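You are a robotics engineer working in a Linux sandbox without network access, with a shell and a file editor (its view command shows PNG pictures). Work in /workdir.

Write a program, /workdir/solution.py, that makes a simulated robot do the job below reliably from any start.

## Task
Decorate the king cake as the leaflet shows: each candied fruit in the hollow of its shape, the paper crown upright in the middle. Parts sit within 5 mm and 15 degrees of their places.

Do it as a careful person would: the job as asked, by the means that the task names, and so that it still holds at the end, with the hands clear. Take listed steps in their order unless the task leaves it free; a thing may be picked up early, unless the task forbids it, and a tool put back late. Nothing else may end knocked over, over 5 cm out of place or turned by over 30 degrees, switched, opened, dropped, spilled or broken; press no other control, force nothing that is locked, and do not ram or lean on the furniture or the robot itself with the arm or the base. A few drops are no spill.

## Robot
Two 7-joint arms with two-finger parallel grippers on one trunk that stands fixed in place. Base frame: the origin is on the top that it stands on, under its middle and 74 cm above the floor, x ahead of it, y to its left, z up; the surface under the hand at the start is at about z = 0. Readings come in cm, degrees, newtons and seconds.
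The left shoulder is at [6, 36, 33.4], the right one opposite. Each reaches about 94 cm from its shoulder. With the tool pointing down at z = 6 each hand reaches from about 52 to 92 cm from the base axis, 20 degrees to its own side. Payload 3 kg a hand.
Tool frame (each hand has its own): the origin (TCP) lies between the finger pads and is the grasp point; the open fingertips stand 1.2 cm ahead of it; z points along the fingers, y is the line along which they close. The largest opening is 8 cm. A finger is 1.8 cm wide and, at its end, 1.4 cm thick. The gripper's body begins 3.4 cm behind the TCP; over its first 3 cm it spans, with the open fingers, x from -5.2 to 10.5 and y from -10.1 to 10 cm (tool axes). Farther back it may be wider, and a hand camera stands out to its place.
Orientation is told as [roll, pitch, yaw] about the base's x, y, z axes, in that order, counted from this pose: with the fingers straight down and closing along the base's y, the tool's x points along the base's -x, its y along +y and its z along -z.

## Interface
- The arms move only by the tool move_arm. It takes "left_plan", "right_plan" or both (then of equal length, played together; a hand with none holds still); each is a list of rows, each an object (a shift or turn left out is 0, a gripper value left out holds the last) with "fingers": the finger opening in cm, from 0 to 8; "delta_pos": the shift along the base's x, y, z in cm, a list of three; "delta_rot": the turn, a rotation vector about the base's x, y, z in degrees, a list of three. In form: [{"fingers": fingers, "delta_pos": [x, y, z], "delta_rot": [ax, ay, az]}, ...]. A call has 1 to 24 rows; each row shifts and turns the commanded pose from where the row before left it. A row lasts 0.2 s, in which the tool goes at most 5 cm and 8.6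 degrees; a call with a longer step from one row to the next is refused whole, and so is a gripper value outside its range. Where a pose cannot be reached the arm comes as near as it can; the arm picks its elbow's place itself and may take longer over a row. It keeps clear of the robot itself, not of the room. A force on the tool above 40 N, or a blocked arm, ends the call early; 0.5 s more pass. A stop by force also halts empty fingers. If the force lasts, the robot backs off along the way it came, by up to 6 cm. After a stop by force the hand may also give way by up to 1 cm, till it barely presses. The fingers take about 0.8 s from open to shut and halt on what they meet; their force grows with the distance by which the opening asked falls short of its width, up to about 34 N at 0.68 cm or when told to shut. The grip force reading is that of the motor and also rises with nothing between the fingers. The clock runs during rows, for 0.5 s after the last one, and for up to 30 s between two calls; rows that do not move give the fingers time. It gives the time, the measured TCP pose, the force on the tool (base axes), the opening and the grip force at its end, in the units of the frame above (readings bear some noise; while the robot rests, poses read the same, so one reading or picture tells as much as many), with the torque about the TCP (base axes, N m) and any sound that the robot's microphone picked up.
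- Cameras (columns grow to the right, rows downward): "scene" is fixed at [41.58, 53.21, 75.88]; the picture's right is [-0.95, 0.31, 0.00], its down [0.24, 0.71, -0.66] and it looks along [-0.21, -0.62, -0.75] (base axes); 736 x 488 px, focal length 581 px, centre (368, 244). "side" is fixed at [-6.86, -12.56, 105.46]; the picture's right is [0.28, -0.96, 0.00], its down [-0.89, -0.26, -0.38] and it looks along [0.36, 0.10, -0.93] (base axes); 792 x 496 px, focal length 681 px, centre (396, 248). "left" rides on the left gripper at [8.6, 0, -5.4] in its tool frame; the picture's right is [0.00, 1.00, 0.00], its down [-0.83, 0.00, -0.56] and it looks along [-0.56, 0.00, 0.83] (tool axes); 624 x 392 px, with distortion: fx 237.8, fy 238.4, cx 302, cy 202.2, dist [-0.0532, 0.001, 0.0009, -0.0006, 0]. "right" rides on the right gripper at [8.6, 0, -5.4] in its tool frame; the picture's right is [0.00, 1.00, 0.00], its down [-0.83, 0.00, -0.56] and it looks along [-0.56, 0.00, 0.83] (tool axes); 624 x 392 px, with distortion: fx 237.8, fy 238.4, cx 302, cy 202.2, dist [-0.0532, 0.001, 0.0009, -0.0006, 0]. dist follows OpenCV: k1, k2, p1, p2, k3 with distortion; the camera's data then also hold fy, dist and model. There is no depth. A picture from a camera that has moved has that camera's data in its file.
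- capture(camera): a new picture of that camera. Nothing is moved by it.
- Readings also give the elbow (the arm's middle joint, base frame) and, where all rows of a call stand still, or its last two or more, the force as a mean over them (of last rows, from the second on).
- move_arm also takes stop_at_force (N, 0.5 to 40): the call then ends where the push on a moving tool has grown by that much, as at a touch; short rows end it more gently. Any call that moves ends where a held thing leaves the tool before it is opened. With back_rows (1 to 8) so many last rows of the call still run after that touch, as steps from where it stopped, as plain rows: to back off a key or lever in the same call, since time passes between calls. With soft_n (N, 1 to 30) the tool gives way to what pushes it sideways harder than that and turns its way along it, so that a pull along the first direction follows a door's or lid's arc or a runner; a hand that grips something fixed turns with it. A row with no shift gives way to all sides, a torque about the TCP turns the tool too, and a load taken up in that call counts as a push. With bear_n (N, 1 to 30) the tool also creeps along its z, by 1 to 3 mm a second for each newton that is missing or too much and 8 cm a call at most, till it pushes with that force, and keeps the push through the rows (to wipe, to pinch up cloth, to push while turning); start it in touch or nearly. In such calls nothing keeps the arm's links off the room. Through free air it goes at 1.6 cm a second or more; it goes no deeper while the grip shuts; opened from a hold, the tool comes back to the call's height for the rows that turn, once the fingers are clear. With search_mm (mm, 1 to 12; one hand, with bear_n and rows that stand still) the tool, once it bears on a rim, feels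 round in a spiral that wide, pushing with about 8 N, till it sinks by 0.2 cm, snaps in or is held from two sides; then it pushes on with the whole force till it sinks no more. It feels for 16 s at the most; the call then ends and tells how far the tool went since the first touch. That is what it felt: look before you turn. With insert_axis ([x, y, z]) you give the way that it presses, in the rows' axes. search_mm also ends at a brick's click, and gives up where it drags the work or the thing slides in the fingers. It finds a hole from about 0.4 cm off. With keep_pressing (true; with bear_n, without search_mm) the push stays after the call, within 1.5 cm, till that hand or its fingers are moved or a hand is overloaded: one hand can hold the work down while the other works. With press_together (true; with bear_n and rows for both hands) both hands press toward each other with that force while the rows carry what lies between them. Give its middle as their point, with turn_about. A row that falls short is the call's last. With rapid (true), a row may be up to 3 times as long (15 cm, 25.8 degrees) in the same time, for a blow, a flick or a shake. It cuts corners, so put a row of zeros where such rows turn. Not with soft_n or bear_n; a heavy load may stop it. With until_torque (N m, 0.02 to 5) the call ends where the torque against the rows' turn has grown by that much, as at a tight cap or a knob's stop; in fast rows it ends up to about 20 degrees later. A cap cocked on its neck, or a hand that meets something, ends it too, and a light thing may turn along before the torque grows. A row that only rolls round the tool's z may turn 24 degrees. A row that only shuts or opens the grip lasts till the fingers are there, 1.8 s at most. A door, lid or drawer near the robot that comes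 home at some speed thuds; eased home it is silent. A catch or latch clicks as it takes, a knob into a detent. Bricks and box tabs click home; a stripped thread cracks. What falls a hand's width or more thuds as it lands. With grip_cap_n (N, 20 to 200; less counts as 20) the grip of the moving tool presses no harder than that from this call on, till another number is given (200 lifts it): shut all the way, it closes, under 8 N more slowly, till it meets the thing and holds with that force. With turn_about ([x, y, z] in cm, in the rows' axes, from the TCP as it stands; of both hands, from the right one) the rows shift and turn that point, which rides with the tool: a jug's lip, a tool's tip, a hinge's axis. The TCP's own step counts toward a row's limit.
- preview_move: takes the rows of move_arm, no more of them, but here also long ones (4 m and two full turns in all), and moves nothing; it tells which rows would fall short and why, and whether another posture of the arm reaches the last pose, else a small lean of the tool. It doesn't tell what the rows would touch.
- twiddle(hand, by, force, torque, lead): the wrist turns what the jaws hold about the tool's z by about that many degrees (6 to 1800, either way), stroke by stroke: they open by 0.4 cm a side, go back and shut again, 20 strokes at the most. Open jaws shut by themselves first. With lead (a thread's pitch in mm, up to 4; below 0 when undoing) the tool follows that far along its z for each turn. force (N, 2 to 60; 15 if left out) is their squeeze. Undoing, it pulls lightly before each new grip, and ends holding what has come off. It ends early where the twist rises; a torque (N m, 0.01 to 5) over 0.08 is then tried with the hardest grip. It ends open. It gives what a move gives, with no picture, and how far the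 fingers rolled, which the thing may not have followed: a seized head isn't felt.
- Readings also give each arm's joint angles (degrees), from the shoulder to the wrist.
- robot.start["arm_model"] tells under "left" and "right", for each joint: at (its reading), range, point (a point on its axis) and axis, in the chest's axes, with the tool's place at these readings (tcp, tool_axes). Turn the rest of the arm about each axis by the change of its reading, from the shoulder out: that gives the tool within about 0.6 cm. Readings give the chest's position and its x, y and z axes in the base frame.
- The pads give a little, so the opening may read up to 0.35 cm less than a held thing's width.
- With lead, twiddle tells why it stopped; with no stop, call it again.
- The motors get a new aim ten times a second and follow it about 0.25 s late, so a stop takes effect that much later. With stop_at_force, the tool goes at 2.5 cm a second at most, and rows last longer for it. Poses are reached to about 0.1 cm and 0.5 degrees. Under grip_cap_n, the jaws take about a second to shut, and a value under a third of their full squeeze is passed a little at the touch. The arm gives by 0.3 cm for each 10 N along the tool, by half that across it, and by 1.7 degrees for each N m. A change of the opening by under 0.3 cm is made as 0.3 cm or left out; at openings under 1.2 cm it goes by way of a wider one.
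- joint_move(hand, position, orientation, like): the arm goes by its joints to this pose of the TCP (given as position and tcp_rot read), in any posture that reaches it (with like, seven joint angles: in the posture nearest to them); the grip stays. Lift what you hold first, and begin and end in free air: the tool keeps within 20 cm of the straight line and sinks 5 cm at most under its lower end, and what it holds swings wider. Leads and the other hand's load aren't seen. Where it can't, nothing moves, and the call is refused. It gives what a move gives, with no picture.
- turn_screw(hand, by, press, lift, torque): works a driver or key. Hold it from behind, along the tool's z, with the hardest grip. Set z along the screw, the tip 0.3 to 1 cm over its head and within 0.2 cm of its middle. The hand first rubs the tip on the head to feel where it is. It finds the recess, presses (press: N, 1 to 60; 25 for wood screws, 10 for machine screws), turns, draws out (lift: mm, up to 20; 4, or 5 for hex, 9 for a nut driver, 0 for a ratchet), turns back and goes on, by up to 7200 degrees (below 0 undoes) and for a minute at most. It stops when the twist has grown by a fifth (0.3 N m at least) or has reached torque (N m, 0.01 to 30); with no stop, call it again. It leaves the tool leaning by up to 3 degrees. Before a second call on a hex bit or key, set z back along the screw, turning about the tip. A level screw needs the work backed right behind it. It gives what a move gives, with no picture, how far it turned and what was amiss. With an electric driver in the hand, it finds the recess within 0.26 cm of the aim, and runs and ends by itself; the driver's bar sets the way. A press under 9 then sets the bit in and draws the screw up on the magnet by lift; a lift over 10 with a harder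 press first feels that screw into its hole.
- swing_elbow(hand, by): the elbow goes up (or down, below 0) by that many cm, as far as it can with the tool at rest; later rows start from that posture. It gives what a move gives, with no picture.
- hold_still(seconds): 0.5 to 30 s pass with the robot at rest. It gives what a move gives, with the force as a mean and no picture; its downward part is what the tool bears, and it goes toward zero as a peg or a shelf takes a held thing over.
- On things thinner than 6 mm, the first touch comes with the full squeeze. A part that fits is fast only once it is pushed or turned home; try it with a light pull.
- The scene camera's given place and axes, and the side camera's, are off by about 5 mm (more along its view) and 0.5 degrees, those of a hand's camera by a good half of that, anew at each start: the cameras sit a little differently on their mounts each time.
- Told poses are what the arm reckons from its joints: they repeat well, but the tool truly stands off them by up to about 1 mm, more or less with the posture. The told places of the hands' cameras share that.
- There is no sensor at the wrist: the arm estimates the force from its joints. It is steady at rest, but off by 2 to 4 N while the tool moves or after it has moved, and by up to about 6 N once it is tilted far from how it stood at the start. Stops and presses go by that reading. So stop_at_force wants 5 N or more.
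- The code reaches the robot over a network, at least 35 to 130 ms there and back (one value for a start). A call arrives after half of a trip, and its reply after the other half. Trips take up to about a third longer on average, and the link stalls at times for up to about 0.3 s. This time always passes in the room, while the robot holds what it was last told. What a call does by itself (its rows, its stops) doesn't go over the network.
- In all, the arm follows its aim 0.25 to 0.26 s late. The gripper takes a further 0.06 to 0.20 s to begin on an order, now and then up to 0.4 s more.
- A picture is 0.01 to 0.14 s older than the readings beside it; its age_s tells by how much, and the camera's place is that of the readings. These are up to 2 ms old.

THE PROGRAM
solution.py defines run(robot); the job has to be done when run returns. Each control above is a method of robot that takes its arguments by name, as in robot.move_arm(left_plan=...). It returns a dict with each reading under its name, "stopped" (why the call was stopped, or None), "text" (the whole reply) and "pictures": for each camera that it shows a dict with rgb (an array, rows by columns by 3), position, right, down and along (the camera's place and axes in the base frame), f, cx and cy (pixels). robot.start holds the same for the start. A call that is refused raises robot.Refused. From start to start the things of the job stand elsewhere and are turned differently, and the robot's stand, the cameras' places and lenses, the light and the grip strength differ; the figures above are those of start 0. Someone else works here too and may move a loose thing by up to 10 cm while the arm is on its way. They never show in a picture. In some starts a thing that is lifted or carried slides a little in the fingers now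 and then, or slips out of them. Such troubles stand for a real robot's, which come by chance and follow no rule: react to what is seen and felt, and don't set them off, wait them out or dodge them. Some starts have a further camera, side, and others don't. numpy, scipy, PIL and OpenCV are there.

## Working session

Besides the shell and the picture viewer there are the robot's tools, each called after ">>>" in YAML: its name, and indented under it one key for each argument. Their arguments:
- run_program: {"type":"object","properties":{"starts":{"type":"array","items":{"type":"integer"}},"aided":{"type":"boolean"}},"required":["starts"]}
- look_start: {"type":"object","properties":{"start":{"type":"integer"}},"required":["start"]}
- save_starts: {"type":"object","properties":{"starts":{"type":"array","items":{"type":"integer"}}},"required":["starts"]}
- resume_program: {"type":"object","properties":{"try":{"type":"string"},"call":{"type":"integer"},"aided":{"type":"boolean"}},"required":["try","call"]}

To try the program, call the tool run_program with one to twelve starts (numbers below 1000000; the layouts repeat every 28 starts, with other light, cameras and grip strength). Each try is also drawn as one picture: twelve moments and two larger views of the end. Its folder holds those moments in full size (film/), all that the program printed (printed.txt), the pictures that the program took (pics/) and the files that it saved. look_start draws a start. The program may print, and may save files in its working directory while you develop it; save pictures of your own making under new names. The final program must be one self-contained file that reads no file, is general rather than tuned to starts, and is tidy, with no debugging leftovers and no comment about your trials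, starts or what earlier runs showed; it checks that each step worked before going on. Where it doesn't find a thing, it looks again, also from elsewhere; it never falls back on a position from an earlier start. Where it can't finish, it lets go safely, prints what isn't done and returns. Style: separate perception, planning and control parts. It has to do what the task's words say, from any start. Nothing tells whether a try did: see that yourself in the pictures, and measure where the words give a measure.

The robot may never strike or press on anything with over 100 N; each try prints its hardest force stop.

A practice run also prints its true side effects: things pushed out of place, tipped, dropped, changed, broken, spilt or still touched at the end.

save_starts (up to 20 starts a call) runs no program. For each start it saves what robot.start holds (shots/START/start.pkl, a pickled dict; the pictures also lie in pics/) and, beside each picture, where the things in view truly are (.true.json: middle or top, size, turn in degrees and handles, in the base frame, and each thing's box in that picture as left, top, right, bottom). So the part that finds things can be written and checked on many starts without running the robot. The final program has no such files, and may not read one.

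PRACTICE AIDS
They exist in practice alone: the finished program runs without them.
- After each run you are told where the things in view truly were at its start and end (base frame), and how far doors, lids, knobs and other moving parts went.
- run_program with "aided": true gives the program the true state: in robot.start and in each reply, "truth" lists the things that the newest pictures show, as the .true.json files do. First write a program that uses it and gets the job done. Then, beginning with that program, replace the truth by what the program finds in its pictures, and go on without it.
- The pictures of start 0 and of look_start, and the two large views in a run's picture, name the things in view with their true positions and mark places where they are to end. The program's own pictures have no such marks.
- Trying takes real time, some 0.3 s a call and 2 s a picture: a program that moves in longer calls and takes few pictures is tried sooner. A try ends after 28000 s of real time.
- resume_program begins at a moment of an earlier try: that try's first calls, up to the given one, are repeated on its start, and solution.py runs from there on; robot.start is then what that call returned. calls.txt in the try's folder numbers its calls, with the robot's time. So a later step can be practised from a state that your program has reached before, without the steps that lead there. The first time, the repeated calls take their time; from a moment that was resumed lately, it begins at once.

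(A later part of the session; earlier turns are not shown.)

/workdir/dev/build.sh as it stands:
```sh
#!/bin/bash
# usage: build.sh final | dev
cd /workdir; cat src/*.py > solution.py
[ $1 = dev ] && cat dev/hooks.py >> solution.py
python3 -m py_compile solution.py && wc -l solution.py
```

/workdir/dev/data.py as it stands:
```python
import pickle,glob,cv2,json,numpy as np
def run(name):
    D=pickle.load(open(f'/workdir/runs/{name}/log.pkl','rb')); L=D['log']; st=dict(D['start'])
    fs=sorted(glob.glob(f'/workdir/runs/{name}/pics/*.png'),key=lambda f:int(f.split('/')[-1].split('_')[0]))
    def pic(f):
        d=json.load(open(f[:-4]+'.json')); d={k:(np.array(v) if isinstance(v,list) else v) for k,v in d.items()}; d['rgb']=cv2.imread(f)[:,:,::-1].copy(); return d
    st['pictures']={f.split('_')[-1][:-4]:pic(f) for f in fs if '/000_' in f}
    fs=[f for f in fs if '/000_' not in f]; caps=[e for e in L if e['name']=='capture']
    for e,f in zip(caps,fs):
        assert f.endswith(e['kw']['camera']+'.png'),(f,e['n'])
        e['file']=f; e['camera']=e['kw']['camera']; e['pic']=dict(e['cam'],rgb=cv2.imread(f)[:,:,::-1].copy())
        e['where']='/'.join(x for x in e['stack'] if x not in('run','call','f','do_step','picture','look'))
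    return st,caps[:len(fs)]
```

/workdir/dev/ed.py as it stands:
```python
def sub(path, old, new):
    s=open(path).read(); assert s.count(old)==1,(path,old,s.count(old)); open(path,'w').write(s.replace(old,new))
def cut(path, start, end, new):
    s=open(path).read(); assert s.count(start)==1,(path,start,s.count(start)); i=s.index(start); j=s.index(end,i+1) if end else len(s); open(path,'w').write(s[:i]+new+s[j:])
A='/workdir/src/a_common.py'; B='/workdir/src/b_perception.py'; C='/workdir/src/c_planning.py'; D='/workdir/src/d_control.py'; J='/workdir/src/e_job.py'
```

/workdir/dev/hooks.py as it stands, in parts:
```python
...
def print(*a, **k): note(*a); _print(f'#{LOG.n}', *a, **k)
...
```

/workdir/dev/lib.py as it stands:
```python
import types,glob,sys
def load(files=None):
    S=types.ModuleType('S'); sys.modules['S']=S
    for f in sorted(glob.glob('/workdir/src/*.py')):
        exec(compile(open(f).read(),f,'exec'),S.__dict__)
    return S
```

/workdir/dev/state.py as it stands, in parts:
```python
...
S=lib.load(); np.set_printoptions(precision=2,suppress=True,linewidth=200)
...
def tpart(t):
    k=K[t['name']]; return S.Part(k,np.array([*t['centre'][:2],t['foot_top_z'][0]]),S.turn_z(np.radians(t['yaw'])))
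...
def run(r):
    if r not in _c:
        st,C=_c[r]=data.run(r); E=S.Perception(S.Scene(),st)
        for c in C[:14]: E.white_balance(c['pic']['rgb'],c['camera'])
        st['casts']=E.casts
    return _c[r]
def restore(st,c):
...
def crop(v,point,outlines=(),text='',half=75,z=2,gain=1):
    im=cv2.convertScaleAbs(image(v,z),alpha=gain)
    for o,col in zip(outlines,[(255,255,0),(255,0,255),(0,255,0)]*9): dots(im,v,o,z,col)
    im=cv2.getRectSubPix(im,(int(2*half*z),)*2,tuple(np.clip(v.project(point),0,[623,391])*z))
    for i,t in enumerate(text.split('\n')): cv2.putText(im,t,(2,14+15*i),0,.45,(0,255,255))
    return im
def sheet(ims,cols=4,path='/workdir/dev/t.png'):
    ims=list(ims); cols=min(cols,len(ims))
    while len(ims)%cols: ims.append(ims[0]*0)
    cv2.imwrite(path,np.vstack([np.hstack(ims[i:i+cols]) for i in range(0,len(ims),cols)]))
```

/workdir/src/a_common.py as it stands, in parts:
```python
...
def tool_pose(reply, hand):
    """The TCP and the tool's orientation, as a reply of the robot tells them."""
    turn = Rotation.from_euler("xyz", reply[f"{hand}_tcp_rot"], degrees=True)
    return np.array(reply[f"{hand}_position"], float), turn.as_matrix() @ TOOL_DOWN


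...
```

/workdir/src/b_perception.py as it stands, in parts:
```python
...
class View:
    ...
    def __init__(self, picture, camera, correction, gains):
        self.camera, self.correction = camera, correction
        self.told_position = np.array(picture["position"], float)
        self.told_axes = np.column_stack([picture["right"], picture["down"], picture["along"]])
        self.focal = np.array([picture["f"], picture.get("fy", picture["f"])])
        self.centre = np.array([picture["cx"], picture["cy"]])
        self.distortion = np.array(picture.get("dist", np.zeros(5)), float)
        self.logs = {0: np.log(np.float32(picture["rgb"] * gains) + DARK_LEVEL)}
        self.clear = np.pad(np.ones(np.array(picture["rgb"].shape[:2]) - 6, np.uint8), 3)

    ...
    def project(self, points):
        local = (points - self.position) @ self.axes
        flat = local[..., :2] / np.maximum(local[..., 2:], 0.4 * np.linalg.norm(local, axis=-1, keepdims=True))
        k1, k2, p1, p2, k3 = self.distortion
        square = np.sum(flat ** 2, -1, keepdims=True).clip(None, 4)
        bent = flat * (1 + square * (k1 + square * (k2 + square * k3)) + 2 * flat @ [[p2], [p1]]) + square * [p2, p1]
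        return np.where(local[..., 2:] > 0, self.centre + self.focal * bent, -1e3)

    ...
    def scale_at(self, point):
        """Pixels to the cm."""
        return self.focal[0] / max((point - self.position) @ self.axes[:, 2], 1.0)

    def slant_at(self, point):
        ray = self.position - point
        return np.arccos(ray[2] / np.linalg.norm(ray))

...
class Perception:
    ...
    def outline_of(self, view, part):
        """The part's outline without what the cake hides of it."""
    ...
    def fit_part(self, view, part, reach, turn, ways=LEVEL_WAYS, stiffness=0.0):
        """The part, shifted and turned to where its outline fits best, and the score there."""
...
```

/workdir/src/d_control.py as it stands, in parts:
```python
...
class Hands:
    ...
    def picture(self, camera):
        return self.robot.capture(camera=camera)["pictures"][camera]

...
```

```bash
cd /workdir/dev && python - <<'EOF'
import re
s=open('data.py').read()
if 'resumed' not in s:
    s=s.replace("    fs=[f for f in fs if '/000_' not in f]","    if not st['pictures']: st['pictures']=run.base['pictures']  # resumed\n    run.base=st\n    fs=[f for f in fs if '/000_' not in f]")
    open('data.py','w').write(s)
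EOF
cat > /tmp/t.py <<'EOF'
from state import *
run('029_start63')
st,C=run('031_start63'); ims=[]
for c in C:
    sc,E,v=restore(st,c)
    t=[tpart(t) for t in c['truth'] if t['name']=='paper crown'][0]
    cr=[p for p in sc.parts if p.kind is S.CROWN][0]
    if np.linalg.norm(v.position-t.middle)<22 and v.slant_at(t.middle)<0.5 or 'follow' in c['where']:
        p,s=E.fit_part(v,cr,1.5,np.pi/2)
        print(c['n'],c['where'],'true',t.foot,np.degrees(t.yaw),'fit',p.foot,round(np.degrees(p.yaw)),round(s,2),'cam',v.position,round(np.degrees(v.slant_at(t.middle))), E.outline_of(v,t).share)
        ims.append(crop(v,t.middle,[E.outline_of(v,t).points,E.outline_of(v,p).points],str(c['n']),half=65,z=3))
sheet(ims,3)
EOF
OMP_NUM_THREADS=1 PYTHONPATH=.:$PYTHONPATH python /tmp/t.py
```

```text
Traceback (most recent call last):
  File "/tmp/t.py", line 3, in <module>
    st,C=run('031_start63'); ims=[]
         ~~~^^^^^^^^^^^^^^^
  File "/workdir/dev/state.py", line 12, in run
    st,C=_c[r]=data.run(r); E=S.Perception(S.Scene(),st)
               ~~~~~~~~^^^
  File "/workdir/dev/data.py", line 12, in run
    assert f.endswith(e['kw']['camera']+'.png'),(f,e['n'])
           ~~~~~~~~~~^^^^^^^^^^^^^^^^^^^^^^^^^^
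AssertionError: ('/workdir/runs/031_start63/pics/364_right.png', 37)
```

View /workdir/dev/t.png

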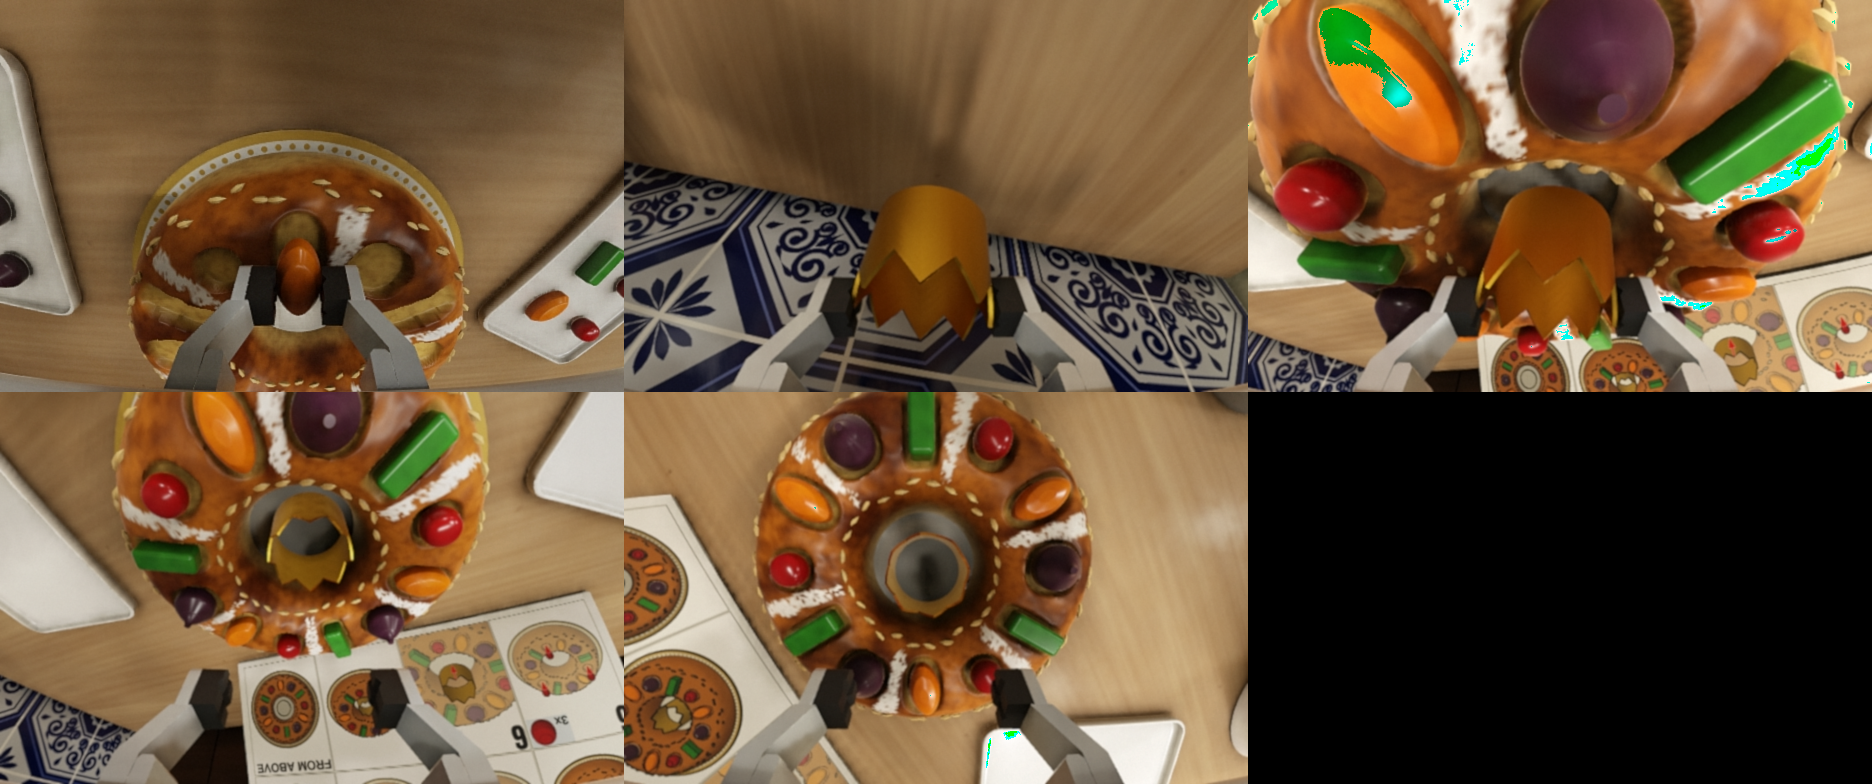

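```bash
cd /workdir/dev && ls ../runs/031_start63/pics/*.png | wc -l; sed -i 's|    for e,f in zip(caps,fs):|    if len(fs)>len(caps): fs=fs[-len(caps):]\n    for e,f in zip(caps,fs):|' data.py && OMP_NUM_THREADS=1 PYTHONPATH=.:$PYTHONPATH python /tmp/t.py
```

```text
9
2 decorate/inspect/follow_cake/look_at/look_from true [33.7  2.6  0.4] -88.0 fit [33.68  2.67  0.4 ] 53 0.28 cam [32.44  0.28 29.35] 6 1.0
4 decorate/inspect/examine/look_at/look_from true [33.7  2.6  0.4] -88.0 fit [33.55  2.68  0.4 ] 45 0.41 cam [36.64  8.19 23.36] 17 1.0
6 decorate/inspect/examine/look_at/look_from true [33.7  2.6  0.4] -88.0 fit [33.73  2.83  0.4 ] 50 0.38 cam [32.65  1.49 20.2 ] 5 1.0
18 decorate/centre_crown/examine/look_at/look_from true [33.6  2.2  0.4] -88.0 fit [33.61  2.4   0.4 ] 50 0.38 cam [32.68  0.84 20.2 ] 5 1.0
30 decorate/centre_crown/examine/look_at/look_from true [33.7  2.1  0.4] -89.00000000000001 fit [33.66  2.3   0.4 ] 48 0.4 cam [32.7   0.79 20.2 ] 5 1.0
32 decorate/inspect/follow_cake/look_at/look_from true [33.7  2.1  0.4] -89.00000000000001 fit [33.6  2.1  0.4] 47 0.31 cam [32.48  0.35 29.38] 5 1.0
```

View /workdir/dev/t.png

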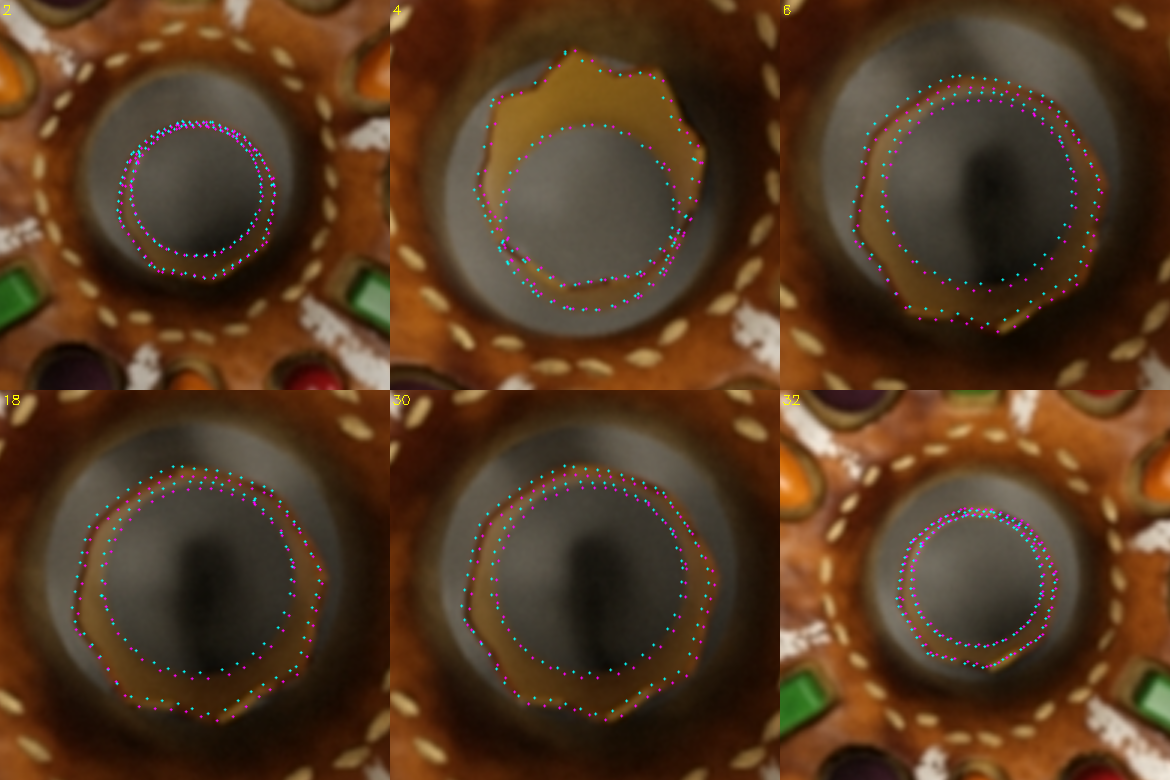

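```bash
cd /workdir/dev && cat > calib.py <<'EOF'
from state import *
from scipy.optimize import least_squares
for r in sys.argv[1:]:
    st,C=run(r)
    for hand in S.HANDS:
        obs=[]
        for c in C[12:]:
            if c['camera']!=hand or not c['truth']: continue
            sc,E,v=restore(st,c)
            for t in c['truth']:
                if t['name'] not in K or t.get('tilt',0)>3 or t['foot_top_z'][0]>5.2: continue
                p=tpart(t)
                if np.linalg.norm(v.position-p.middle)>30 or v.slant_at(p.middle)>0.8 or E.outline_of(v,p).share<0.9: continue
                if np.linalg.norm(S.tool_pose(c['read'],hand)[0]-p.middle)<3: continue
                q,s=E.fit_part(v,p,0.5,0.0)
                if s>0.35: obs.append((v,p.middle,v.project(q.middle),q.middle-p.middle))
        if len(obs)<10: continue
        cal=obs[-1][0].correction.copy()
        def res(x):
            out=[]
            for v,P,u,_ in obs:
                v.correction=x; out.append((v.project(P)-u)/v.scale_at(P))
            return np.concatenate(out+[0.05*x/S.MOUNT_SPREAD])
        b=least_squares(res,cal,loss='soft_l1',f_scale=0.1,x_scale=S.MOUNT_SPREAD).x
        e0=np.linalg.norm(res(cal)[:-6].reshape(-1,2),axis=1); e1=np.linalg.norm(res(b)[:-6].reshape(-1,2),axis=1)
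        sc_=np.array([1,1,1,57.3,57.3,57.3])
        print(r,hand,len(obs),'cal',cal*sc_,'best',b*sc_,'err',np.percentile(e0,[50,90]),np.percentile(e1,[50,90]))
EOF
(OMP_NUM_THREADS=1 python calib.py 029_start63 029_start57 029_start58 029_start60 > /tmp/c1.txt 2>&1 &) ; OMP_NUM_THREADS=1 python calib.py 029_start61 029_start62 029_start64 029_start66 > /tmp/c2.txt 2>&1; sleep 5; cat /tmp/c1.txt /tmp/c2.txt
```

```text
029_start63 left 137 cal [ 0.25  0.27  0.18 -0.06 -0.11 -0.14] best [ 0.06  0.2   0.22 -0.12  0.23 -0.11] err [0.12 0.18] [0.06 0.12]
029_start63 right 102 cal [ 0.27  0.03  0.14  0.44 -0.19  0.16] best [ 0.13 -0.18  0.27  0.14 -0.15  0.11] err [0.16 0.28] [0.07 0.12]
029_start57 left 64 cal [-0.01  0.01  0.03  0.11  0.05 -0.13] best [-0.05 -0.16  0.07 -0.37  0.14 -0.1 ] err [0.07 0.13] [0.06 0.12]
029_start57 right 108 cal [ 0.1  -0.04  0.05 -0.04  0.12  0.06] best [0.02 0.07 0.09 0.17 0.29 0.03] err [0.09 0.2 ] [0.07 0.17]
029_start58 left 139 cal [ 0.04  0.22  0.09 -0.06  0.08 -0.08] best [-0.06  0.18  0.19 -0.21  0.34  0.  ] err [0.08 0.14] [0.06 0.13]
029_start58 right 68 cal [ 0.07 -0.16  0.03 -0.33  0.12  0.09] best [ 0.01 -0.07  0.1  -0.21  0.17 -0.11] err [0.1  0.17] [0.07 0.13]
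029_start60 left 73 cal [-0.2  -0.06  0.2   0.22 -0.17 -0.06] best [-0.23 -0.24  0.27 -0.14 -0.12  0.3 ] err [0.11 0.2 ] [0.06 0.13]
029_start60 right 77 cal [ 0.2   0.12 -0.31 -0.1  -0.04  0.  ] best [ 0.18  0.11 -0.26 -0.07 -0.07 -0.04] err [0.07 0.14] [0.06 0.14]
029_start61 left 147 cal [ 0.09 -0.01  0.15 -0.14 -0.03 -0.04] best [-0.04 -0.08  0.2  -0.28  0.1   0.03] err [0.11 0.17] [0.07 0.13]
029_start61 right 51 cal [-0.13  0.12  0.21 -0.07 -0.08  0.02] best [-0.19  0.04  0.33 -0.15 -0.04 -0.1 ] err [0.1  0.19] [0.06 0.14]
029_start62 left 81 cal [ 0.13 -0.07 -0.06  0.05 -0.   -0.18] best [ 0.06 -0.11 -0.06 -0.04  0.06 -0.18] err [0.09 0.14] [0.07 0.12]
029_start62 right 93 cal [ 0.05 -0.08  0.15  0.13  0.13  0.18] best [ 0.01 -0.14  0.28  0.08  0.04  0.09] err [0.11 0.22] [0.09 0.15]
029_start64 left 68 cal [ 0.28  0.29  0.12  0.08  0.29 -0.3 ] best [ 0.29  0.1   0.15 -0.24  0.23 -0.51] err [0.11 0.25] [0.07 0.14]
029_start64 right 96 cal [ 0.15 -0.09 -0.    0.15  0.04  0.24] best [ 0.12 -0.14  0.09  0.18  0.06 -0.05] err [0.1  0.19] [0.07 0.14]
029_start66 left 122 cal [-0.17  0.    0.3  -0.01  0.11 -0.01] best [-0.19 -0.2   0.36 -0.57  0.07  0.22] err [0.09 0.21] [0.07 0.16]
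029_start66 right 67 cal [ 0.28  0.13 -0.01 -0.14  0.05  0.01] best [ 0.16  0.11  0.1  -0.15  0.19  0.13] err [0.08 0.17] [0.07 0.11]
```

```bash
cd /workdir/dev && python - <<'EOF'
from ed import *
sub(B, '''np.array([picture["cx"], picture["cy"]])''', '''np.array([picture["cx"], picture["cy"]]) - 0.5    # counted from the first pixel's middle''')
EOF
./build.sh dev; cat notes.py
```

```text
2067 solution.py
import pickle,sys,glob
for r in sorted(sum([glob.glob('/workdir/runs/'+a) for a in sys.argv[1:]],[])):
    D=pickle.load(open(r+'/log.pkl','rb')); print('==',r[14:],end='')
    for n,t in D['notes']:
        print(('\n#%d '%n if t[:4] not in ('grip','off ','held') else ' | ')+t,end='')
    print()
```

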